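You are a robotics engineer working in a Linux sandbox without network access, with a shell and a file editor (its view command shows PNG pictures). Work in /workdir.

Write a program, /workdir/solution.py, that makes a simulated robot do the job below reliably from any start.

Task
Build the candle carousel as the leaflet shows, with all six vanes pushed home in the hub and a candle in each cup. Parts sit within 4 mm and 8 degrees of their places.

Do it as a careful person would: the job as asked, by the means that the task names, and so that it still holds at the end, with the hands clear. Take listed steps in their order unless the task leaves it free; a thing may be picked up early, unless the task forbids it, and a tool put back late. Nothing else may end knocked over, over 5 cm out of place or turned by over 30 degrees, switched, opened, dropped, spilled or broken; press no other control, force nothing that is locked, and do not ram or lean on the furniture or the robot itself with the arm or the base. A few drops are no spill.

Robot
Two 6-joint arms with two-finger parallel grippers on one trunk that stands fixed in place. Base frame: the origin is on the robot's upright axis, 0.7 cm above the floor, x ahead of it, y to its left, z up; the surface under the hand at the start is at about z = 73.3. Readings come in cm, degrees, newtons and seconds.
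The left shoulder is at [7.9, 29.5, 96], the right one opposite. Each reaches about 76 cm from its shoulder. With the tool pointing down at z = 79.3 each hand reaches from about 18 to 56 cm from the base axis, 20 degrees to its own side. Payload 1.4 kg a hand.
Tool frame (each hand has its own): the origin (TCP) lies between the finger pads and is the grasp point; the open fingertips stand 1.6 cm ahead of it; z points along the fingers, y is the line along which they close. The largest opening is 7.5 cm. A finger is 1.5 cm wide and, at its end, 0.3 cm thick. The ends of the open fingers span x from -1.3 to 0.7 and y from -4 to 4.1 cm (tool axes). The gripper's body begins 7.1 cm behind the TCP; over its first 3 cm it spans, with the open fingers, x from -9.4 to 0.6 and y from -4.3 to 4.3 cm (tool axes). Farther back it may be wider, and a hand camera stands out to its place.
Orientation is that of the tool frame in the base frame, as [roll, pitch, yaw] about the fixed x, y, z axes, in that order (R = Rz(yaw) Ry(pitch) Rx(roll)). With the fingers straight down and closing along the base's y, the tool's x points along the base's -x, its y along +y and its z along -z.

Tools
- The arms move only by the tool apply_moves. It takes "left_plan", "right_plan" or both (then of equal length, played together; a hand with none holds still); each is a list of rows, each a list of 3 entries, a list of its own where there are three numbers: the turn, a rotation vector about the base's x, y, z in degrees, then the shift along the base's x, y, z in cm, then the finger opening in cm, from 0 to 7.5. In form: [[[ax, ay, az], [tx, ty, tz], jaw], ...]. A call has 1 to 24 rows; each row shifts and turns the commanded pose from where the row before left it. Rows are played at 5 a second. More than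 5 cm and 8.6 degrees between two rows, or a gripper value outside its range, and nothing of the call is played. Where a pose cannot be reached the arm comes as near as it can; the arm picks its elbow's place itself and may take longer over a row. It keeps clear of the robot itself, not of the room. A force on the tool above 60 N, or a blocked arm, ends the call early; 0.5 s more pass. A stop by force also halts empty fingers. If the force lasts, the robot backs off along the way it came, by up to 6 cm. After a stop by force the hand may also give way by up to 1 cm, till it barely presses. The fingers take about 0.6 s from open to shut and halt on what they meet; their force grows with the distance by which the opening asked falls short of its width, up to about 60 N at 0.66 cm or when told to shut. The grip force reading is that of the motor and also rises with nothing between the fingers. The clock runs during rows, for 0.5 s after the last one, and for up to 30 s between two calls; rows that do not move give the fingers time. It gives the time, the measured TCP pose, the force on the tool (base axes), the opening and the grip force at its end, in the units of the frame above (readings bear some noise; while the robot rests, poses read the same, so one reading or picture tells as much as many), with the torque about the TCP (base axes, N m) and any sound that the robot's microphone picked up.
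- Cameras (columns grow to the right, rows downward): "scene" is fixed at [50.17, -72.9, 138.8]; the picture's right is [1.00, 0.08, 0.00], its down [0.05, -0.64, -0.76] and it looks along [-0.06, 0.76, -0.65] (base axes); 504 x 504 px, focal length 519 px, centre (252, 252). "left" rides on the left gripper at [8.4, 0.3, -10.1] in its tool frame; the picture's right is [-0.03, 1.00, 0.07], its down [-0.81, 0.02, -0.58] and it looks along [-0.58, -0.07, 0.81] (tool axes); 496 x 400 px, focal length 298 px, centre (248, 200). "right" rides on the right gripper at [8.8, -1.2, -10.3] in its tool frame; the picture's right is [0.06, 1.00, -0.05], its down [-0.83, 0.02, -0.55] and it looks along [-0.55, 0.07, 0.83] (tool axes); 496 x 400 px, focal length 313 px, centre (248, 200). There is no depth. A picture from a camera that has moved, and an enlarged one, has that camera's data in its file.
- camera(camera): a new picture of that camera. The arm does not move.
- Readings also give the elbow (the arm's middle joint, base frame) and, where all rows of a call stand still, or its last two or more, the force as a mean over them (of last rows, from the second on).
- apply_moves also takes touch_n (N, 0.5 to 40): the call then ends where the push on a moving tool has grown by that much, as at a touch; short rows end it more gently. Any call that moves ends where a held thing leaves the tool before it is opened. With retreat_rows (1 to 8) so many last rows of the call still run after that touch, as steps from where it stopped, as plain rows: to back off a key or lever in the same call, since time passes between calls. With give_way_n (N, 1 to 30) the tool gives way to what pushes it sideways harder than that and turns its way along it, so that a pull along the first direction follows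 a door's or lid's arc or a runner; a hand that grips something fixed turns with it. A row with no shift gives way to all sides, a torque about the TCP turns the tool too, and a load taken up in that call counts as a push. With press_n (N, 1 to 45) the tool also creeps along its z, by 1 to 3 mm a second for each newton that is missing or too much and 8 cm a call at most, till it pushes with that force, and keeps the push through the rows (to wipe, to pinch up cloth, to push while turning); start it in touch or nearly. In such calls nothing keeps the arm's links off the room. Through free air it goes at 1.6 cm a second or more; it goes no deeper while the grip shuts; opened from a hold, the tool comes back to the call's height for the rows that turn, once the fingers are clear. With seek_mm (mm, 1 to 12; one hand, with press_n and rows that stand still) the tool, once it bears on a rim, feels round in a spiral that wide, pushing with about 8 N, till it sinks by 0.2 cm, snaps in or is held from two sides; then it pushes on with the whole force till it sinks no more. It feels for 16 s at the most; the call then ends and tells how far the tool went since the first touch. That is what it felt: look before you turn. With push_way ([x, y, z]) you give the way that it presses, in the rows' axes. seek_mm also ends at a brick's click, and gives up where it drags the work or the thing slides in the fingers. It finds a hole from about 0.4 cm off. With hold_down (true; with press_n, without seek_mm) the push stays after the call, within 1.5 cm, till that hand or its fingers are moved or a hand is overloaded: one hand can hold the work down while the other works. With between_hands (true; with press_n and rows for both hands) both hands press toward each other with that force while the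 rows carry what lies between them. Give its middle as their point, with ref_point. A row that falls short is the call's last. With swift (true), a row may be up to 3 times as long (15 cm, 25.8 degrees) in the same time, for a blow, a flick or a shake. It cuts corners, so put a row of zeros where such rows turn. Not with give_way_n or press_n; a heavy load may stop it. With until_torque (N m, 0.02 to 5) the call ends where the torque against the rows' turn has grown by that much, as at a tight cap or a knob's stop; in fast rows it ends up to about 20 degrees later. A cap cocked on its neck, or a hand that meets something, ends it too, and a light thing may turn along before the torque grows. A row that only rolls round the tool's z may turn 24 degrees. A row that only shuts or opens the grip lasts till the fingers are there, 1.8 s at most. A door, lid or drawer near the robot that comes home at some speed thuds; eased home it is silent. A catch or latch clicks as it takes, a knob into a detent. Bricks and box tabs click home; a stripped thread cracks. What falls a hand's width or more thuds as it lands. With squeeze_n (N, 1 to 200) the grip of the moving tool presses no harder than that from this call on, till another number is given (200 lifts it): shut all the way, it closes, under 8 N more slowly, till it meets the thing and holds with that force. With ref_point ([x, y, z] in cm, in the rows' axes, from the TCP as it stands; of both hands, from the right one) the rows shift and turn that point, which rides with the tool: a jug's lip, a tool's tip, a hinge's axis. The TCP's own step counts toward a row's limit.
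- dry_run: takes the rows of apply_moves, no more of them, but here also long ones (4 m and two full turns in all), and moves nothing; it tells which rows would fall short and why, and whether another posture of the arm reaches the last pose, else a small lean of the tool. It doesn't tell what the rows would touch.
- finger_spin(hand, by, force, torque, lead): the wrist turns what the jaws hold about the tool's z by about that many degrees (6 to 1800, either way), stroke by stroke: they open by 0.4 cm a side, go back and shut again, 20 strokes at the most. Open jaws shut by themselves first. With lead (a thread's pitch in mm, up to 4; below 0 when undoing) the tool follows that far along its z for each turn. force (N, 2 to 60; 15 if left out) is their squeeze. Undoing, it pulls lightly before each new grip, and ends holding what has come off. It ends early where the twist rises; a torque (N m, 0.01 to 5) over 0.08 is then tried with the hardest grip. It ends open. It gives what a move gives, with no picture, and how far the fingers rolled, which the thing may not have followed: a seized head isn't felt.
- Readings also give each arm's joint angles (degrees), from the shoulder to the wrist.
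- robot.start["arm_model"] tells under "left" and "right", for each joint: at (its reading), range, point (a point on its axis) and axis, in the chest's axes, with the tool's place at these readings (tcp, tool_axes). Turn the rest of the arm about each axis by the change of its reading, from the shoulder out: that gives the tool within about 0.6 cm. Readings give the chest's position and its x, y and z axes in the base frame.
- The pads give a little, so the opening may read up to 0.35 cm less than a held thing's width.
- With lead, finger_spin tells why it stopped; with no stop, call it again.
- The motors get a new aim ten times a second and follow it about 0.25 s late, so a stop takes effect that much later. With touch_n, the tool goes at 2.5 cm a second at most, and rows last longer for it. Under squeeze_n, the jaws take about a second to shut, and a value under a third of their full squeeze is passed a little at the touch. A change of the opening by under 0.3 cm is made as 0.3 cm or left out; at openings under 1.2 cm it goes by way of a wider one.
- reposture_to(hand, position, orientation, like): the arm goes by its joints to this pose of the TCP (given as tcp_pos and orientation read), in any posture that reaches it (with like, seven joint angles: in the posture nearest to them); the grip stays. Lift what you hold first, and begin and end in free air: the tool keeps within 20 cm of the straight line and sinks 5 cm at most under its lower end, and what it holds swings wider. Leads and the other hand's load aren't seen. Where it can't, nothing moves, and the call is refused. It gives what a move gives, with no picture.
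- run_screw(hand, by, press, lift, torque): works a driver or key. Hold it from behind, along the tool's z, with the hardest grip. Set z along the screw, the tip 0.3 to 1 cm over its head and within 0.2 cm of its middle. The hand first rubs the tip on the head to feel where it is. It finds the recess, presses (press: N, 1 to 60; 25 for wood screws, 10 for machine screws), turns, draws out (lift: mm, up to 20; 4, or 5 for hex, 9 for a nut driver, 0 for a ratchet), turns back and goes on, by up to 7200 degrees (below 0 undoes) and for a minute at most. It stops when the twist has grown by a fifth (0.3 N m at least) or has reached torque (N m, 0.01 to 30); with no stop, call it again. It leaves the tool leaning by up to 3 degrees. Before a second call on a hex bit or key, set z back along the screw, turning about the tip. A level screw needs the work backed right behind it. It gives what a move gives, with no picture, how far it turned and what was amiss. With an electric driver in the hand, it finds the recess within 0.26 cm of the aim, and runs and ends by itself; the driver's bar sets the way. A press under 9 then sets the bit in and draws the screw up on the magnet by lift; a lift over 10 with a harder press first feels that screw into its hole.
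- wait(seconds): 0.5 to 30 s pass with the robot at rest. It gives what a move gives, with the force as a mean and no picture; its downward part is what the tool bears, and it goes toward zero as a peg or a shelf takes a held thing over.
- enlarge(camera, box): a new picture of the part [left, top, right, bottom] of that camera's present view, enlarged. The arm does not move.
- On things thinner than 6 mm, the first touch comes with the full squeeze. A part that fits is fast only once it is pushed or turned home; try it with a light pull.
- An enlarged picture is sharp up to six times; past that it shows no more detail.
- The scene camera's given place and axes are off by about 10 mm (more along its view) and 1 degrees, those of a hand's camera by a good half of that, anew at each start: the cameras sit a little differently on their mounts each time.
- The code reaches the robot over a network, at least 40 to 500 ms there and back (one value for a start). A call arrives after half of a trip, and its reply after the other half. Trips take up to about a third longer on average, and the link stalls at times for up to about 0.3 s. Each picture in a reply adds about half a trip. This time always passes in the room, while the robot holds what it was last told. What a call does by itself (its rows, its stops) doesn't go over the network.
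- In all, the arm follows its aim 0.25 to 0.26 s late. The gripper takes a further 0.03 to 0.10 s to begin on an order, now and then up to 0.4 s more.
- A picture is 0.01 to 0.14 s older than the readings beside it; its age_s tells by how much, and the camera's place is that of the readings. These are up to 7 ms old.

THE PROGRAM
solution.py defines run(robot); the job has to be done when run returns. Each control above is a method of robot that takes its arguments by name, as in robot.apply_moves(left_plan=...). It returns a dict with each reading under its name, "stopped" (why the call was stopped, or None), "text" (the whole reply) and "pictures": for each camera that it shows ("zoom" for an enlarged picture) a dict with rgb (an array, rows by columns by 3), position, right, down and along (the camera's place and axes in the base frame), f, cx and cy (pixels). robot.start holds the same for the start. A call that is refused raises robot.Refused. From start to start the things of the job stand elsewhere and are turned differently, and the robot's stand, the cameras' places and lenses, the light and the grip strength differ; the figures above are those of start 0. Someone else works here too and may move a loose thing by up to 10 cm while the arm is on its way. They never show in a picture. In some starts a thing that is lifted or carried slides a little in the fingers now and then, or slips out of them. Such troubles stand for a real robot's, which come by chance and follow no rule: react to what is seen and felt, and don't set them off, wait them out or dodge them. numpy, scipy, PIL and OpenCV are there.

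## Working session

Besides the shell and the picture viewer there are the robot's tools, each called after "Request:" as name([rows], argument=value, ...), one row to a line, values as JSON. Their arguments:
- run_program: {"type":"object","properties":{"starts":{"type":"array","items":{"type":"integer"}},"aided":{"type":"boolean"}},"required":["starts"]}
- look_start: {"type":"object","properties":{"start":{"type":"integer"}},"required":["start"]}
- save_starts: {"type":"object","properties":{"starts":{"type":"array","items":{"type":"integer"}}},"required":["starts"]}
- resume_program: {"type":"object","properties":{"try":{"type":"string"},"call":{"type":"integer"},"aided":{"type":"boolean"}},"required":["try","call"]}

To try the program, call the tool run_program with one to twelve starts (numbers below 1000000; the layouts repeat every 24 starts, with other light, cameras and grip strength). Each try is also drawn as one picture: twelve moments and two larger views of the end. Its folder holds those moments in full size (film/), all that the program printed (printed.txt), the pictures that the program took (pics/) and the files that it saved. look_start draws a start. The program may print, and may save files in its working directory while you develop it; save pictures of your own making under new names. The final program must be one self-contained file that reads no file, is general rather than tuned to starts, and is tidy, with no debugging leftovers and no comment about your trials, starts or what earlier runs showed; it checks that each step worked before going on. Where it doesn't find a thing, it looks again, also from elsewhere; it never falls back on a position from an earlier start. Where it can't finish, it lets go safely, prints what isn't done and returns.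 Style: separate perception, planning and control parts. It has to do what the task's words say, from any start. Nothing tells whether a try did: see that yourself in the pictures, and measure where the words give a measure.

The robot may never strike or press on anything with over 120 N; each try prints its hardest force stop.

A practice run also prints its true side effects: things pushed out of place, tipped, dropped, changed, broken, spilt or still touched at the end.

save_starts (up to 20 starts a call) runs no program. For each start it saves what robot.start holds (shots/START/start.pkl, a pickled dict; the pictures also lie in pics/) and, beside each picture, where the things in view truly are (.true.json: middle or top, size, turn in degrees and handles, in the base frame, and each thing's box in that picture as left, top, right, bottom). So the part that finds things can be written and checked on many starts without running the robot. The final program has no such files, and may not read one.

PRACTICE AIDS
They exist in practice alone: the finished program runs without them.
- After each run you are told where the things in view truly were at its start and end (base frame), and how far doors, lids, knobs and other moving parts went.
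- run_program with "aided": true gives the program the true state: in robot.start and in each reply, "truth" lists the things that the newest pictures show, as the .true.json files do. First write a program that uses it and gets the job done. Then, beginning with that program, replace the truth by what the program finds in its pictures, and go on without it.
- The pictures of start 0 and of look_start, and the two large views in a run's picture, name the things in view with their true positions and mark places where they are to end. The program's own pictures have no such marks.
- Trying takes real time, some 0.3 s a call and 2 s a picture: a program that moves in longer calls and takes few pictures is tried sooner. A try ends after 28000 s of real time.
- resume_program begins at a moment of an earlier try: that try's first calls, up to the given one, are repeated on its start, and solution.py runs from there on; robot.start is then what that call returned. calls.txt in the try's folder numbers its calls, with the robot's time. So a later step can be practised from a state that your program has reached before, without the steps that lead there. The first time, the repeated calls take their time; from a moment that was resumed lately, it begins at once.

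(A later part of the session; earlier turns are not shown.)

View /tmp/m.png

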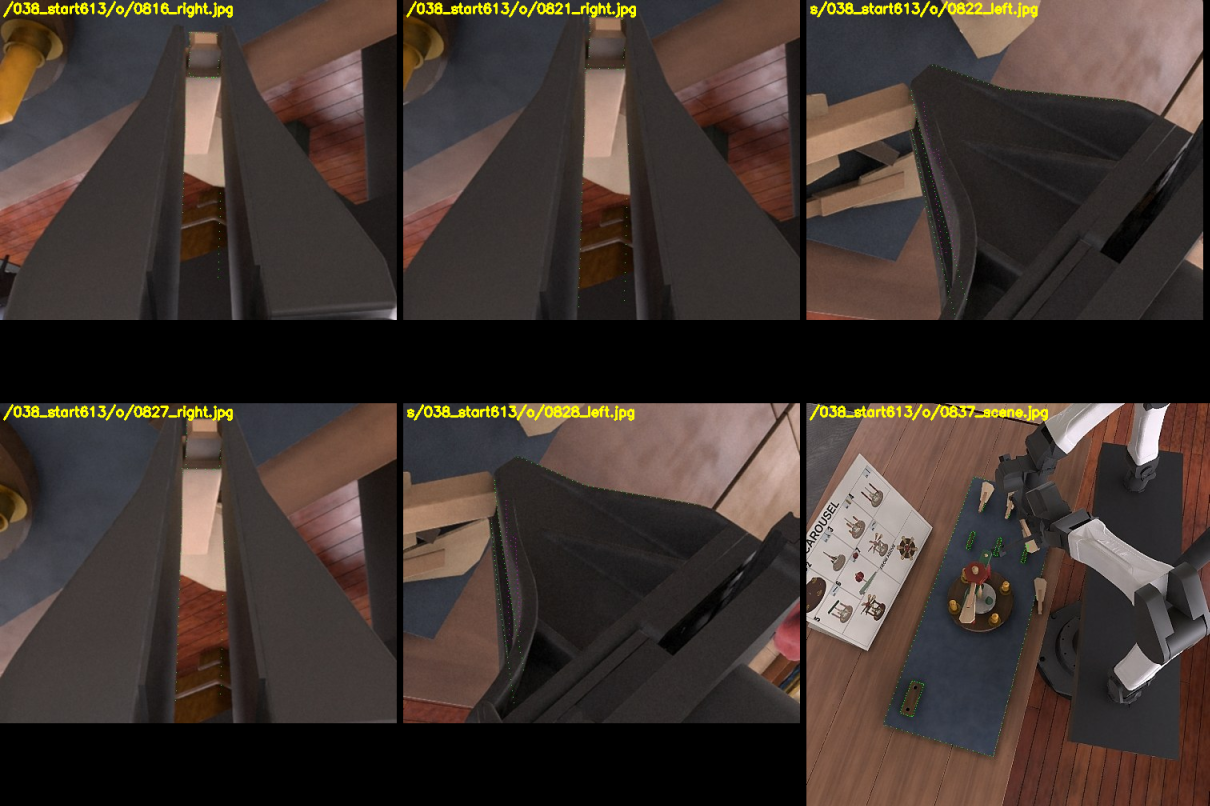

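```bash
cd /workdir; ls; wc -l src/*.py; cat src/j_drive.py
```

```text
__pycache__
build
exp
pics
runs
shots
solution.py
src
src_030
src_032
src_033
src_034
src_036
src_037
start0
tools
v
   203 src/a_geom.py
   134 src/b_shapes.py
   132 src/c_kit.py
    86 src/d_view.py
   142 src/e_fit.py
   107 src/f_belief.py
   177 src/g_world.py
   344 src/h_eyes.py
   144 src/i_plan.py
   472 src/i_tasks.py
   135 src/j_drive.py
   708 src/k_job.py
  2784 total
# ----------------------------------------------------------------------------------------
# Control: the joints are springs with friction, so all commands are worked out per joint.
# ----------------------------------------------------------------------------------------

FRICTION = np.array([0.25, 1.15, 0.85, 0.85, 0.6, 0.55])  # degrees by which a joint trails
FINEST = np.array([0.25, 0.25, 0.25, 0.07, 0.07, 0.15])  # the least step worth trying
FLEX = 0.075  # the share of a joint's lead by which its link bends besides
MOST_LEAD = 24.0  # beyond this, the robot takes the arm for blocked


def eased(count):
    """Shares of a way, up to the whole, that start and end gently."""
    return (1 - np.cos(np.linspace(0, np.pi, count + 1)[1:])) / 2


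class Servo:
    """Commands one arm and keeps track of how far its joints trail the command."""

    def __init__(self, robot, world, arm):
        self.robot, self.world, self.arm = robot, world, arm
        self.sent = arm.kinematics.forward(arm.q)
        self.jaw = 7.5
        self.lead = np.array([-FRICTION, FRICTION])  # going down, going up

    @property
    def slack(self):
        """The lead at which the joints push neither way."""
        return self.lead.mean(0)

    def lead_for(self, direction):
        return self.slack + direction * (self.lead[1] - self.lead[0]) / 2

    def rows(self, commands):
        low, high = self.arm.kinematics.limits.T
        rows = []
        for q in np.clip(commands, low + (0.5, 0.5, 8, 0.5, 0.5, 0.5), high - 0.5):
            step = gap(self.sent, self.arm.kinematics.forward(q))
            step /= max(1, length(step[:3]) / 4.9, length(step[3:]) / 8.5)
            self.sent = nudge(self.sent, step)
            rows.append([step[3:].tolist(), step[:3].tolist(), float(self.jaw)])
        return rows

    def play(self, commands, partner=None, rehearse=False, **options):
        """Send joint commands; `partner` is the other servo with as many commands of its own."""
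        plans = [(self, commands)] + [partner] * bool(partner)
        for first in range(0, len(commands), 24):
            sent = {servo: servo.sent for servo, _ in plans}
            rows = {f"{servo.arm.side}_plan": servo.rows(plan[first:first + 24])
                    for servo, plan in plans}
            try:
                if rehearse and "fall short" in self.robot.dry_run(**rows)["text"]:
                    raise NoWay("it would fall short")
                reply = self.robot.apply_moves(**rows, **options)
            except (NoWay, self.robot.Refused) as reason:
                for servo in sent:
                    servo.sent = sent[servo]
                raise NoWay(f"a move can't be made ({reason})") from reason
            stopped = reply["stopped"] or "out of reach" in reply["text"]
            for arm in self.world.arms:
                arm.flex = arm.flex * (not stopped)
                arm.read(reply)
            if stopped:
                for servo, _ in plans:
                    servo.sent = servo.arm.kinematics.forward(servo.arm.q + servo.slack)
                raise Trouble(f"the {self.arm.side} arm was stopped on its way")

    def grip(self, opening, **options):
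        self.jaw = opening
        self.play([self.arm.q + self.slack] * 4, **options)

    def glide(self, postures, pace=3.0):
        """Move through free air by way of the postures, at most `pace` cm in a row."""
        path = [self.arm.q]
        for q in postures:
            change = q - path[-1]
            count = max(travel(change) / pace, length([change[1:4].sum(), *change[[0, 4, 5]]]) / 6)
            path += list(path[-1] + np.outer(eased(int(1.4 * count) + 1), change))
        self.follow(path[1:])
        behind = np.clip(q - self.arm.q, -2, 2)
        for joint in np.flatnonzero(np.abs(change) > 1.2):
            self.lead[int(change[joint] > 0), joint] += 0.3 * behind[joint]

    def follow(self, path):
        """Pass through one posture in each row."""
        trailing, commands = self.arm.q, []
        for q in (*path, path[-1], path[-1]):
            trailing = np.clip(trailing, q - 0.1, q + 0.1)
            commands.append(q + self.lead_for((q - trailing) / 0.1))
        self.play(commands + [path[-1] + self.slack], rehearse=True)

    def straight(self, tool, pace=1.0):
        """Move the tool to a nearby pose."""
        self.glide([self.arm.joints_for(tool)], pace)

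    def jacobian(self, point):
        return self.arm.kinematics.jacobian(self.arm.q + self.arm.linkage.offsets, point)

    def steer(self, goal, point, weights, tries=10):
        """Tap the joints along until the weighted error of a point of the tool is under one."""
        boost, aim = np.ones(6), self.arm.q
        for _ in range(tries):
            error = weights @ gap(self.arm.tool.pose @ shift(*point), goal @ shift(*point))
            if length(error) < 1:
                return True
            slopes, used = weights @ self.jacobian(point), np.ones(6)
            for _ in range(3):
                a = slopes * used
                change = np.linalg.solve(a.T @ a + np.diag((4 * FINEST)**2), a.T @ error)
                used = np.abs(change) > FINEST
            if not used.any() or boost.max() > 1.9:
                return not used.any()
            before, way = self.arm.q, np.sign(change) * used
            aim = np.where(used, before + change, aim)
            tap = aim + 0.5 * change * used + self.lead_for(1.15 * boost * way)
            self.play([tap, tap, aim + self.slack])
            share = (self.arm.q - before)[used] / change[used]
            boost[used] *= 1 + 0.15 * np.clip(1 - share, -1.5, 1)
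        return False

    def strength(self, point, way):
        """The greatest force that a point of the tool can exert in a direction."""
        return MOST_LEAD / np.abs(deflection(self.arm, self.arm.q, point, way)).max()

    def pushing(self, tool, point, force, shake, rows=8):
        """Commands that aim at a pose and bear on it with a force, shaking off the friction."""
        load = deflection(self.arm, self.arm.q, point, force)
        self.arm.flex = FLEX * load
        start = self.arm.kinematics.solve(self.sent)
        end = self.arm.joints_for(tool) + self.arm.flex + load + self.slack
        k = np.arange(1, rows + 1)[:, None]
        wobble = np.sin(np.radians(90 * k + np.array([45, 45, 225, 135, 45, 135]))) * 2**0.5
        ramp = np.minimum(k / (0.6 * rows), 1)
        return [*(start + (end - start) * ramp + shake * FRICTION * wobble), end]
```

```bash
cd /workdir; sed -n 1,480p src/k_job.py
```

```text
PINCH = np.array([-0.2, 0, 0.9])  # about where the fingers bear on what they hold


class Hands:
    """The moves of the two hands, each checked by the cameras."""

    def __init__(self, robot):
        self.world = World(robot.start)
        self.belief = self.world.belief
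        self.eyes = Eyes(robot, self.world)
        self.servos = {arm: Servo(robot, self.world, arm) for arm in self.world.arms}
        self.seats = leaflet()

    @property
    def hub_seat(self):
        return next(seat for seat in self.seats if seat.kind == "hub")

    def go(self, arm, q, opening=None, alone=True):
        """Take a free way to a posture; if the arm works alone, the other one makes way."""
        other, servo = self.world.other(arm), self.servos[arm]

        def move():
            postures = Space(self.world, arm, max(opening or 0, arm.opening), other.q).route(q)
            servo.jaw = opening or servo.jaw
            servo.glide(postures)

        if alone:
            self.make_way(arm, q)
        try:
            move()
        except NoWay:
            if not alone:
                raise
            self.park(other)
            move()

    def park(self, arm):
        if travel(parked(arm) - arm.q) > 3:
            self.go(arm, parked(arm), alone=False)

    def make_way(self, arm, q):
        if crowded(self.world, arm, q):
            self.park(self.world.other(arm))

    def aim_camera(self, arm, *wanted):
        """Bring a hand's camera to a viewpoint, if there is one."""
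        q = viewpoint(self.world, arm, *wanted)
        if q is not None and travel(q - arm.q) > 4:
            self.go(arm, q, None if self.world.held_by(arm) else 7.5, alone=False)
        return q is not None

    def watch_carousel(self, arm, height, *sights):
        target = np.r_[self.world.base.pose[:2, 3], height]
        self.aim_camera(arm, target, -35 * arm.outward, 30, 42, *sights)

    def observe(self, arm, part, guides):
        """See from two sides how a part stands to those that it is to meet."""
        things, beside = [*guides, part], self.world.other(arm).camera
        seen = [self.eyes.look(camera, *things, margin=0.7) for camera in (arm.camera, beside)]
        if seen[1][-1] is False and part.parent is arm.tool:
            seen[1][-1] = self.eyes.find_in_hand(arm, part, beside)
        if not (seen[0][-1] and seen[1][-1]):
            seen.append(self.eyes.look(self.world.overview, *things, margin=0.7, least=0.68))
        for thing, votes in zip(things, zip(*seen)):
            thing.astray = False in votes[:2] and votes.count(False) > votes.count(True)
        if part.astray or all(guide.astray for guide in guides):
            raise Trouble(f"the {part.kind} or its seat is not where it should be")

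    def sees(self, arm, part):
        """Whether a hand sees the part that it is to grip; two hands also see each other."""
        other = self.world.other(arm)
        if part.parent is not other.tool:
            return self.eyes.look(arm.camera, part)[0]
        offered = self.eyes.look(other.camera, part, arm.tool, margin=0.5)
        seen = self.eyes.look(arm.camera, other.tool, part)
        if offered[0] and seen[1] is False:
            self.belief.loosen(arm.tool, (0.5, 0.5, 0.5, 1, 1, 1))
            seen = self.eyes.look(arm.camera, part, other.tool, least=0.6)
            offered = self.eyes.look(other.camera, part, arm.tool, margin=0.5)
        return any(seen + offered[1:]) and offered[0]

    def doubt(self, part, amounts):
        """Allow for a part having shifted, and turned about its middle."""
        self.belief.loosen(part, amounts, apply(part.local, SHAPES[part.kind].middle))

    def jostled(self, part, amount=1.0):
        """Allow for a held part having slid in the fingers."""
        self.belief.loosen(part, amount * np.array((0.2, 0.03, 0.2, 1, 2, 1)), PINCH)

    def nudged(self, amount=1.0, touched=()):
        """Allow for the base having slid on the board, and for touched parts to lean on it."""
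        self.belief.loosen(self.world.base, amount * np.array((0.2, 0.2, 0, 0, 0, 1)))
        for part in touched:
            if part.parent is self.world.base:
                self.belief.loosen(part, amount * np.array((0, 0, 0, 1, 1, 0)))

    def reach(self, arm, part, grasp, away=None, alone=False):
        """Come at a part from the direction `away`, or else along the fingers."""
        servo, place, planned = self.servos[arm], part.pose, part.pose @ grasp.local
        away = -planned[:3, 2] if away is None else away
        all_round_alike = SYMMETRIES[part.kind] is ROUND and grasp.hold.facing is None

        def goal(back=0.0):
            now = spun_like(part.pose, place) if all_round_alike else part.pose
            return shift(*back * away) @ now @ grasp.local

        def strain():
            return Space(self.world, arm, grasp.opening, None, [part]).strain(goal()[None], -0.4)[0]

        def check():
            if not self.sees(arm, part):
                part.astray = True
                raise Trouble(f"the {part.kind} is not where it was")
            if alone and (length(gap(planned, goal()) / (1, 1, 1, 12, 12, 12)) > 1.3
                          or strain() > foreseen + 25):
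                raise Trouble(f"the {part.kind} has moved")

        foreseen = strain()
        self.world.tried.append(planned)
        if alone:
            self.make_way(arm, arm.joints_for(planned))
        self.go(arm, arm.joints_for(goal(5)), grasp.opening, alone)
        self.doubt(part, (0.3, 0.3, 0.1, 1, 1, 3))
        check()
        before = 2.2 if part.parent.kind == "tool" else 1.5
        weights = np.diag([6, 6, 6, 0.3, 0.3, 0.3])
        servo.straight(goal(before))
        check()
        servo.steer(goal(before), grasp.pinch, weights / max(grasp.play, 1.5)
                    @ block_diag(np.eye(3) - 0.7 * np.outer(away, away), np.eye(3)), 5)
        servo.straight(goal())
        if grasp.play:
            servo.steer(goal(), grasp.pinch, weights)
            check()
            servo.steer(goal(), grasp.pinch, weights)
        self.report("grasping", arm.tool, goal())
        if length(gap(arm.tool.pose, goal())[:3]) > (0.7 if grasp.play else 1.5):
            raise Trouble(f"the fingers do not get to the {part.kind}")

    def close_on(self, arm, part, grasp, away=None, alone=False):
        self.reach(arm, part, grasp, away, alone)
        self.servos[arm].grip(0, squeeze_n=40 if alone else 200)
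        arm.grasp = grasp
        if not self.grips(arm):
            raise Trouble(f"the fingers did not close on the {part.kind}")
        self.belief.attach(part, arm.tool)
        self.belief.loosen(part, (0.1, 0.2, 0.1, 3, 2, 3), grasp.pinch)

    @staticmethod
    def grips(arm):
        return -0.5 < arm.opening - arm.grasp.width < 0.3

    def confirm_held(self, arm, part):
        if not self.grips(arm) or self.eyes.look(arm.camera, part)[0] is False:
            raise Trouble(f"the {part.kind} is not in the hand as it was")

    def back_off(self, arm):
        """Open the fingers a little and draw them back."""
        servo = self.servos[arm]
        if servo.jaw == 0:
            servo.grip(min(max(arm.opening, arm.grasp.width) + 1.6, 7.5))
        for distance in (5, 3, 1.5):
            if arm.room(arm.joints_for(arm.tool.pose @ shift(z=-distance))) > 0:
                with suppress(NoWay):
                    servo.straight(arm.tool.pose @ shift(z=-distance), 1.5)
                    break

    def let_go(self, arm, part, onto):
        self.belief.attach(part, onto)
        self.belief.loosen(part, (0.15, 0.15, 0.2, 1, 1, 2))
        self.back_off(arm)

    def pick_up(self, arm, part, grasp):
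        self.close_on(arm, part, grasp, overhead(part.pose @ grasp.local), alone=True)
        lifted = shift(z=3.5) @ arm.tool.pose
        self.servos[arm].straight(lifted)
        if gap(arm.tool.pose, lifted)[2] > 2.5:
            self.let_go(arm, part, self.world.board)
            raise Trouble(f"the {part.kind} does not come free")
        if not (self.grips(arm) and self.eyes.find_in_hand(arm, part, arm.camera)):
            self.confirm_held(arm, part)

    def drag(self, arm, part, touch, slide):
        """Set the shut fingers on a part, and slide it along the board."""
        servo = self.servos[arm]
        self.reach(arm, part, touch, Z, alone=True)
        end = shift(*slide) @ part.pose @ touch.local
        servo.straight(end, 0.6)
        part.local = inverse(part.parent.pose) @ shift(*slide) @ part.pose
        self.doubt(part, (1, 1, 0.2, 8, 8, 10))
        servo.straight(shift(z=6) @ end)
        servo.grip(5)
        part.astray = not self.eyes.look(arm.camera, part, margin=3)[0]
        if part.astray:
            raise Trouble(f"the {part.kind} has not slid as it should")

    def put_down(self, arm, part):
        tool = plan_rest(self.world, arm, part)
        self.go(arm, arm.joints_for(shift(z=4) @ tool))
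        self.servos[arm].straight(tool)
        self.let_go(arm, part, self.world.board)
        part.astray = True

    def hand_over(self, giver, part, grasps):
        """Pass a part to the other hand, which takes it with one of the given grasps."""
        taker = self.world.other(giver)
        plan = partial(plan_meeting, self.world, giver, part, as_held(giver, part))
        meeting = plan(replace(grasps, play=3.5), 1.0) or plan(grasps, 1.0) or plan(grasps, 0.3)
        if not meeting:
            raise Trouble(f"the hands find no place to pass the {part.kind}")
        self.world.tried.append(giver.tool_at(meeting[0]))
        self.go(giver, meeting[0])
        self.jostled(part, 2)
        self.confirm_held(giver, part)
        self.close_on(taker, part, meeting[1])
        self.back_off(giver)
        self.confirm_held(taker, part)

    def push(self, arm, tool, point, force, shake=1.5, anchor=None):
        """Bear on a pose with a force; the other hand, if at an `anchor`, bears against it."""
        servo, other = self.servos[arm], self.servos[self.world.other(arm)]
        way, partner = unit(force + 1e-6), None
        amount = min(length(force), servo.strength(point, way))
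        if anchor is not None:
            contact = apply(inverse(other.arm.tool.pose) @ arm.tool.pose, point)
            amount = min(amount, other.strength(contact, way))
            partner = other, other.pushing(anchor, contact, -amount * (way + 0.1 * Z), shake / 2)
        servo.play(servo.pushing(tool, point, amount * way, shake), partner, rehearse=amount > 0)

    def enter(self, arm, part, mouth, way, guides, twist):
        """Bring the held part's origin to the pose `mouth()` and a little way through it."""
        servo = self.servos[arm]

        def goal(back):
            return shift(*-back * way) @ mouth() @ inverse(part.local)

        def short():
            return (mouth() - part.pose)[:3, 3] @ way

        def aside():
            return length(np.cross((mouth() - part.pose)[:3, 3], way))

        turning = 0.2 * np.eye(3) + twist * np.outer(way, way)
        for _ in range(4):
            servo.straight(goal(0.8))
            servo.steer(goal(0.7), part.local[:3, 3], np.diag([3, 3, 3, 1, 1, 0.5]))
            for back in (0.25, -0.4):
                self.jostled(part, 0.2)
                self.observe(arm, part, guides)
                arcs = servo.jacobian(part.local[:3, 3])[:3].T
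                joint = np.abs(unit(arcs[:3]) @ way).argmax()
                across = np.eye(3) - np.outer(arcs[joint], way) / (arcs[joint] @ way)
                servo.steer(goal(0), part.local[:3, 3], block_diag(18 * across, turning))
                step = max(short() - back, 0) / (arcs[joint] @ way)
                servo.glide([arm.q + step * np.eye(6)[joint]], 0.4)
                self.report(f"at {back}", part, mouth())
            if short() > -0.25 or aside() > 0.4:
                self.push(arm, goal(-0.4), part.local[:3, 3], 1.5 * way)
                self.jostled(part)
                self.nudged(1, guides)
                self.observe(arm, part, guides)
                self.report("shaken", part, mouth())
            # A vane's tenon fits so tightly that it goes no farther than its bevel without force.
            most_short, most_aside = (0.15, 0.25) if part.kind == "vane" else (-0.1, 0.1)
            if short() < most_short and aside() < (0.5 if short() < -0.25 else most_aside):
                return
        raise Trouble(f"the {part.kind} does not go in")

    def start_in(self, arm, part, seat, home):
        """Carry a held part to its seat and start it there, turned about as in the pose `home`."""
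        world, way = self.world, seat.direction(self.world)

        def place(back=0.0):
            return shift(*-back * way) @ seat.nearest(world, home)

        def on_shaft():
            return pose(place()[:3, :3], world.points(world.the("turntable"), SHAFT_TOP * Z))

        def on_posts():
            a, b = (world.points(post, POST_TOP * Z) for post in world.of_kind("post"))
            askew = wrap(heading(b - a) - heading(place()[:3, 0]), 180)
            return pose(rot(askew * Z) @ place()[:3, :3], (a + b) / 2)

        mouths = [(lambda: place(world.scale * seat.depth), world.of_kind(seat.host),
                   0.3 * (part.kind == "vane"))]
        if part.kind == "bridge":
            mouths = [(on_shaft, world.of_kind("turntable") + world.of_kind("post"), 0.5),
                      (on_posts, world.of_kind("post"), 2)]
        mouth, guides, _ = mouths[0]
        world.tried.append(home @ inverse(part.local))
        self.go(arm, arm.joints_for(shift(*-1.5 * way) @ mouth() @ inverse(part.local)),
                alone=part.kind != "vane")
        if part.kind != "vane":
            screens = [each for each in (arm.tool, *world.parts) if each not in (part, *guides)]
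            spots = mouth()[:3, 3], part.pose[:3, 3]
            self.watch_carousel(world.other(arm), home[2, 3], spots, screens)
        self.jostled(part, 2)
        self.nudged(0.7, guides)
        self.observe(arm, part, guides)
        try:
            for mouth, guides, twist in mouths:
                self.enter(arm, part, mouth, way, guides, twist)
        except Trouble:
            self.draw_out(arm, part, seat)
            raise
        seat.part = part

    def draw_out(self, arm, part, seat):
        """Draw a part back from a seat that it has not entered; if it sticks, it has after all."""
        world, start, seat.part = self.world, arm.tool.pose, None
        distance = world.scale * seat.depth + 1.5 - seat.errors(world, part)[0]
        base_stood = seat.host == "base" and self.eyes.look(arm.camera, world.base, least=0.65)[0]
        self.servos[arm].straight(shift(*-distance * seat.direction(world)) @ start)
        self.nudged()
        if base_stood and self.eyes.look(arm.camera, world.base)[0] is False:
            self.servos[arm].straight(start)  # the base hangs on the part, and is set down again
            part.local = inverse(arm.tool.pose) @ seat.nearest(world, part.pose)
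            self.jostled(part, 2)
        seat.part = part if seat.engages(world, part) else None

    def gauge(self, arm, seat):
        """The errors of a started part, as the cameras see them."""
        seat.confine(self.world)
        self.observe(arm, seat.part, self.world.of_kind(seat.host))
        return seat.errors(self.world, seat.part)

    def press(self, arm, seat, force, anchor):
        """Push a started part toward its home, and return its errors as then seen."""
        world, part = self.world, seat.part
        self.push(arm, seat.nearest(world, part.pose) @ inverse(part.local), part.local[:3, 3],
                  force * seat.direction(world), anchor=anchor)
        self.jostled(part)
        if anchor is None:
            self.nudged(1, world.of_kind(seat.host))
        else:
            self.jostled(world.held_by(world.other(arm)), 0.5)
        self.belief.loosen(arm.tool, force / 40 * np.array([0.3, 0.3, 0.3, 1, 1, 1]))
        errors = self.gauge(arm, seat)
        self.report(f"pushed {force} {errors}", part, seat.nearest(world, part.pose))
        return errors

    def press_home(self, arm, seat, forces, anchor=None):
        """Press with one force after the other, and once more when the part is home. Returns the
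        greatest force that was too little."""
        too_little, arrived = 0, False
        try:
            for force in forces:
                short, _, askew = self.press(arm, seat, force, anchor)
                outside = force > 22 and not seat.engages(self.world, seat.part)
                if outside or askew > 12 or (arrived and short < 0.2):
                    break
                arrived = short < 0.2
                too_little = too_little if arrived else force
        finally:
            drift = pose() if anchor is None else anchor @ inverse(self.world.other(arm).tool.pose)
            self.push(arm, drift @ arm.tool.pose, PINCH, np.zeros(3), 0, anchor)
        if not seat.engages(self.world, seat.part):
            raise Trouble(f"the {seat.kind} does not go in")
        return too_little

    def turn_hub(self, holder, station, seats):
        """Take hold of the hub and turn it until one of the seats faces the station."""
        hub = self.world.the("hub")
        for _ in range(7):
            grasp, angle, seat = plan_stroke(self.world, holder, station, seats)
            self.close_on(holder, hub, grasp)
            self.confirm_held(holder, hub)
            start = hub.pose
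            angle += wrap(station.facing - heading(start[:3, 0]) - angle, 60)
            end = pose(rot((heading(start[:3, 0]) + angle) * Z), start[:3, 3] - self.lean())
            swing = [between(start, end, share) for share in eased(int(abs(angle) / 4) + 2)]
            self.servos[holder].follow(holder.joints_for(swing @ inverse(hub.local)))
            self.report(f"swung {angle}", hub, end)
            if seat:
                return seat
            self.leave_hub(holder)
        raise Trouble("the hub does not turn round")

    def lean(self):
        """How far the hub stands beside the base's axis."""
        return gap(self.world.base.pose, self.world.the("hub").pose)[:3] * (1, 1, 0)

    def leave_hub(self, holder):
        """Let go of the hub. The shaft has leant to go along with it, and may now sway back."""
        turntable = self.world.the("turntable")
        self.nudged(2, [turntable])
        self.let_go(holder, self.hub_seat.part, turntable)
        self.hub_seat.confine(self.world)
        self.nudged(1.5, [turntable])

    def report(self, what, part, seat):
        pass


# ----------------------------------------------------------------------------------------
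# The job.
# ----------------------------------------------------------------------------------------

class Job(Hands):
    """Builds the carousel seat by seat, and takes stock anew when a step goes wrong."""

    def __init__(self, robot):
        super().__init__(robot)
        self.vane_force = 8
        self.straightenings = 0

    def wake(self):
        """Raise and park the arms, and find how the cameras sit on the hands."""
        for arm, servo in self.servos.items():
            raised, views = np.r_[arm.q[0], parked(arm)[1:]], []
            for q, opening in zip(np.linspace(raised, parked(arm), 3), (2, 4.5, 7.5)):
                servo.jaw = opening
                servo.glide([q])
                views.append((self.eyes.snap(arm.camera), arm.opening))
            self.eyes.locate_camera(arm, views)

    def survey(self):
        """Find all parts, and calibrate each arm by views of them from several sides."""
        world = self.world
        self.eyes.review(world.overview)
        for arm, pan in itertools.product(world.arms, (-30, -5, -55)):
            if not world.base:
                self.servos[arm].glide([np.r_[pan * arm.outward, parked(arm)[1:]]])
                self.eyes.review(arm.camera)
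                self.servos[arm].glide([parked(arm)])
        if not world.base:
            raise Trouble("the base is not to be seen")
        for arm in world.arms:
            for where in ((0, 50, 48), (30, 60, 38), (-30, 60, 38), (0, 65, 28)):
                if self.aim_camera(arm, world.middle(world.base), *where):
                    self.eyes.review(arm.camera, seek=False)
            self.watch_carousel(arm, world.middle(world.base)[2])
        self.search(world.middle(world.base))

    def search(self, near):
        """Look for missing parts, beginning at a point and going on all over the work area."""
        world = self.world
        spots = block((29, 52), (-42, -18, 6, 28, 48), (world.board.pose[2, 3],))
        spots = [np.r_[near[:2], spots[0, 2]], *spots[np.argsort(length(spots - near))]]
        for count, spot in enumerate(spots):
            if count % 4 == 0 and self.eyes.missing():
                self.eyes.review(world.overview)
            if not self.eyes.missing():
                return
            arm = world.arms[int(spot[1] < world.base.pose[1, 3])]
            self.park(world.other(arm))
            if self.aim_camera(arm, spot, 0, 65, 36):
                self.eyes.review(arm.camera)

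    def fetch(self, seat):
        """Get a part for the seat into a hand that can seat it, and return that hand's arm."""
        world = self.world
        for _ in range(4):
            held = [part for part in map(world.held_by, world.arms) if part]
            parts = held or ([seat.part] if seat.part else world.loose())
            parts = [part for part in parts if part.kind == seat.kind]
            plan = plan_fetch(world, parts, seat)
            if not plan:
                self.empty_hands()
                for part in parts:
                    part.astray = True
                raise Trouble(f"there is no way to grasp a {seat.kind}")
            if plan.slide is not None:
                self.drag(plan.arm, plan.part, plan.grasp, plan.slide)
                continue
            if plan.part is seat.part:
                self.close_on(plan.arm, plan.part, plan.grasp, alone=True)
            elif not held:
                self.pick_up(plan.arm, plan.part, plan.grasp)
            if plan.relay:
                self.hand_over(plan.arm, plan.part, plan.relay)
                return world.other(plan.arm)
            if not plan.staged:
                return plan.arm
            self.put_down(plan.arm, plan.part)
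        raise Trouble(f"no hand can take a {seat.kind} to its seat")

    def fit_from_above(self, seat):
        world = self.world
        arm = self.fetch(seat)
```

```bash
cd /workdir; sed -n 480,720p src/k_job.py
```

```text
        arm = self.fetch(seat)
        part = world.held_by(arm)
        if not seat.part:
            self.eyes.find_base(world.overview)
            cost, home = plan_home(world, arm, part, as_held(arm, part), seat)
            if not np.isfinite(cost):
                raise Trouble(f"the {part.kind} can't be seated as it is held")
            self.start_in(arm, part, seat, home)
        self.press_home(arm, seat, (3, 9, 14, 20, 28))
        self.let_go(arm, part, world.the(seat.host))
        self.nudged(0.5, world.of_kind(seat.host))
        self.verify(arm, seat)

    def fit_vane(self, seat):
        world = self.world
        if seat.part:
            arm, seats = world.arms[0], [seat]
            blade = next(HOLDS["vane"][0].grasps("vane", world.scale))
            grasp = replace(blade, local=blade.local[0])
        else:
            arm, seats = self.fetch(seat), [each for each in self.seats if not each.part]
            grasp = as_held(arm, world.held_by(arm))
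        holder = world.other(arm)
        self.eyes.find_base(world.overview)
        station = plan_station(world, arm, grasp)[1]
        if not station:
            raise Trouble("the hands can't meet at the hub")
        self.go(arm, arm.joints_for(station.standby))
        seat = self.turn_hub(holder, station, seats)
        if seat.part:
            turned = length(rotvec(inverse(station.standby) @ seat.part.pose @ blade.local))
            self.close_on(arm, seat.part, replace(blade, local=blade.local[turned.argmin()]))
        else:
            self.start_in(arm, world.held_by(arm), seat, world.held_by(arm).pose)
        forces = range(max(self.vane_force - 6, 8), 51, 6)
        too_little = self.press_home(arm, seat, forces, holder.tool.pose)
        self.vane_force = min(too_little, 26)
        self.let_go(arm, seat.part, world.the("hub"))
        self.leave_hub(holder)
        self.verify(arm, seat)

    def verify(self, arm, seat):
        """Check a part that has been let go."""
        self.gauge(arm, seat)
        self.report(f"released {seat.errors(self.world, seat.part)}", seat.part, seat.nearest(self.world, seat.part.pose))
        seat.judge(self.world)
        if not seat.done:
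            raise Trouble(f"the {seat.kind} is not home")

    def straighten(self):
        """Bring the hub over the base's middle, so that the shaft and the posts stand upright."""
        world, hub = self.world, self.hub_seat.part
        self.straightenings += 1
        arm = self.fetch(self.hub_seat)
        self.watch_carousel(world.other(arm), hub.pose[2, 3] - 10)
        for _ in range(4):
            self.jostled(hub, 0.5)
            self.nudged()
            self.observe(arm, hub, [world.base])
            upright = pose(rot(heading(hub.pose[:3, 0]) * Z), hub.pose[:3, 3] - self.lean())
            self.report("straightening", hub, upright)
            if length(self.lean()) < 0.1:
                break
            self.servos[arm].steer(upright @ inverse(hub.local), hub.local[:3, 3],
                                   np.diag([15, 15, 6, 0.4, 0.4, 0.2]))
        self.leave_hub(arm)

    def empty_hands(self):
        for arm in self.world.arms:
            if self.world.held_by(arm):
                self.put_down(arm, self.world.held_by(arm))

    def next_seat(self):
        """The first seat still to be done; of one kind, those with a started part come first."""
        waiting = [seat for seat in self.seats if not seat.done]
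        return min(waiting, default=None,
                   key=lambda seat: (seat.kind != waiting[0].kind, not seat.part))

    def trace(self, arm, part):
        """See where a part is that has left a hand, be it in a seat."""
        world = self.world
        places = [seat.nearest(world, part.pose) for seat in self.seats if seat.kind == part.kind
                  and not seat.part and length(seat.errors(world, part)[:2]) < 7]
        part.astray = not self.eyes.regain(self.eyes.snap(arm.camera), arm.camera, part,
                                           [part.pose, *places])

    def free_hands(self):
        """Let go of all but a part that is being carried and is surely still held."""
        world = self.world
        for arm in sorted(world.arms, key=lambda arm: world.held_by(arm) in world.of_kind("hub")):
            part = world.held_by(arm)
            seat = next((seat for seat in self.seats if part and seat.part is part), None)
            if seat and not seat.done and self.grips(arm) and not seat.engages(world, part):
                self.draw_out(arm, part, seat)
            if not part:
                if self.servos[arm].jaw == 0 or Space(world, arm, arm.opening, None).clearance(
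                        arm.q[None])[0, 0] < 1.5:
                    self.back_off(arm)
            elif seat is self.hub_seat and seat.done:
                self.leave_hub(arm)
            elif seat and seat.part:
                self.let_go(arm, part, world.the(seat.host))
                with suppress(Trouble):
                    self.verify(arm, seat)
            elif not self.grips(arm):
                self.let_go(arm, part, world.board)
                self.trace(arm, part)
            else:
                part.astray = not self.eyes.find_in_hand(arm, part, arm.camera)
        for arm in world.arms:
            if world.held_by(arm) and world.held_by(arm).astray:
                self.put_down(arm, world.held_by(arm))

    def take_stock(self, thorough):
        """Find again what has moved or got lost."""
        world = self.world
        self.free_hands()
        near = world.middle(world.base)
        for part in world.loose():
            if part.astray:
                near = world.middle(part)
                world.forget(part)
        self.eyes.find_board()
        if self.eyes.find_base(world.overview) is False or thorough or any(
                part.astray for part in world.parts):
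            self.inspect()
        self.search(near)
        due = self.next_seat()
        for seat in [seat for seat in self.seats if due and seat.kind == due.kind]:
            if seat.part and not seat.done and not seat.engages(world, seat.part):
                self.belief.attach(seat.part, world.board)
                seat.vacate()
            for part in world.loose(seat.kind):
                if not seat.part and seat.engages(world, part):
                    seat.part = part
                    self.belief.attach(part, world.the(seat.host))

    def question(self, seat):
        """Allow for a part having moved in its seat."""
        self.belief.loosen(seat.part, (0.4, 0.4, 0.2, 1.5, 1.5, 1.5))
        seat.confine(self.world)

    def inspect(self):
        """Look the carousel over from both sides, and note which parts aren't home after all."""
        world, seats = self.world, [seat for seat in self.seats if seat.part]
        sightings, lost = {seat: [False] * seat.part.astray for seat in seats}, []
        self.nudged()
        for seat in seats:
            self.question(seat)
        for arm in world.arms:
            if not world.held_by(arm) and self.aim_camera(arm, world.points(world.base, 10 * Z),
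                                                          -25 * arm.outward, 35, 40):
                lost.append(self.eyes.find_base(arm.camera) is False)
                corners = [world.points(part, SHAPES[part.kind].corners)
                           for part in (world.base, *(seat.part for seat in seats))]
                view = self.eyes.snap(arm.camera, surroundings(np.vstack(corners), 1.5))
                self.eyes.find_turns(view, arm.camera)
                for seat in seats:
                    sightings[seat].append(self.eyes.match(view, arm.camera, seat.part))
        if all(lost) and self.eyes.find_base(world.overview) is False:
            raise Trouble("the base is not to be seen")
        for part in world.parts:
            part.astray = False
        for seat, seen in sightings.items():
            self.report(f"inspected {seen} {seat.errors(world, seat.part)}", seat.part, seat.part.pose)
            if any(other.kind == seat.lock for other in seats):
                continue
            if not seat.holds(world) or False in seen:
                self.question(seat)
                seen += [self.eyes.look(camera, world.the(seat.host), seat.part)[1]
                         for camera in (*(arm.camera for arm in world.arms), world.overview)]
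                self.report(f"reinspected {seen} {seat.errors(world, seat.part)}", seat.part, seat.part.pose)
            seat.judge(world)
            if seen.count(False) > 1 + seen.count(True):
                world.forget(seat.part)
                seat.vacate()

    def step(self):
        """Do the next thing that is to be done; False if all is done and has been checked."""
        if self.next_seat() is None:
            self.inspect()
        seat = self.next_seat()
        if seat:
            seat.retries += bool(seat.part)
            (self.fit_vane if seat.kind == "vane" else self.fit_from_above)(seat)
        elif length(self.lean()) > 0.25 and self.straightenings < 3:
            self.straighten()
        else:
            return False
        self.world.tried.clear()
        return True

    def build(self):
        setbacks = 0
        for _ in range(6 * len(self.seats)):
            try:
                if setbacks:
                    self.take_stock(thorough=setbacks % 3 == 0)
                if not self.step():
                    return
                setbacks = 0
            except Trouble as trouble:
                setbacks += 1
                print(f"Setback: {trouble}.")
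                if setbacks > 11:
                    return

    def withdraw(self):
        """Let go of everything and take the hands well clear."""
        for action in (self.free_hands, self.empty_hands,
                       *(partial(self.park, arm) for arm in self.world.arms * 2)):
            with suppress(Trouble):
                action()


def run(robot):
    job = Job(robot)
    try:
        job.wake()
        job.survey()
    except Trouble as trouble:
        print(f"Setback: {trouble}.")
    if job.world.base:
        job.build()
        job.withdraw()
    undone = [seat.kind for seat in job.seats if not (seat.done and seat.holds(job.world))]
    print("Not in place: " + ", ".join(undone) + "." if undone else "The carousel is built.")
```

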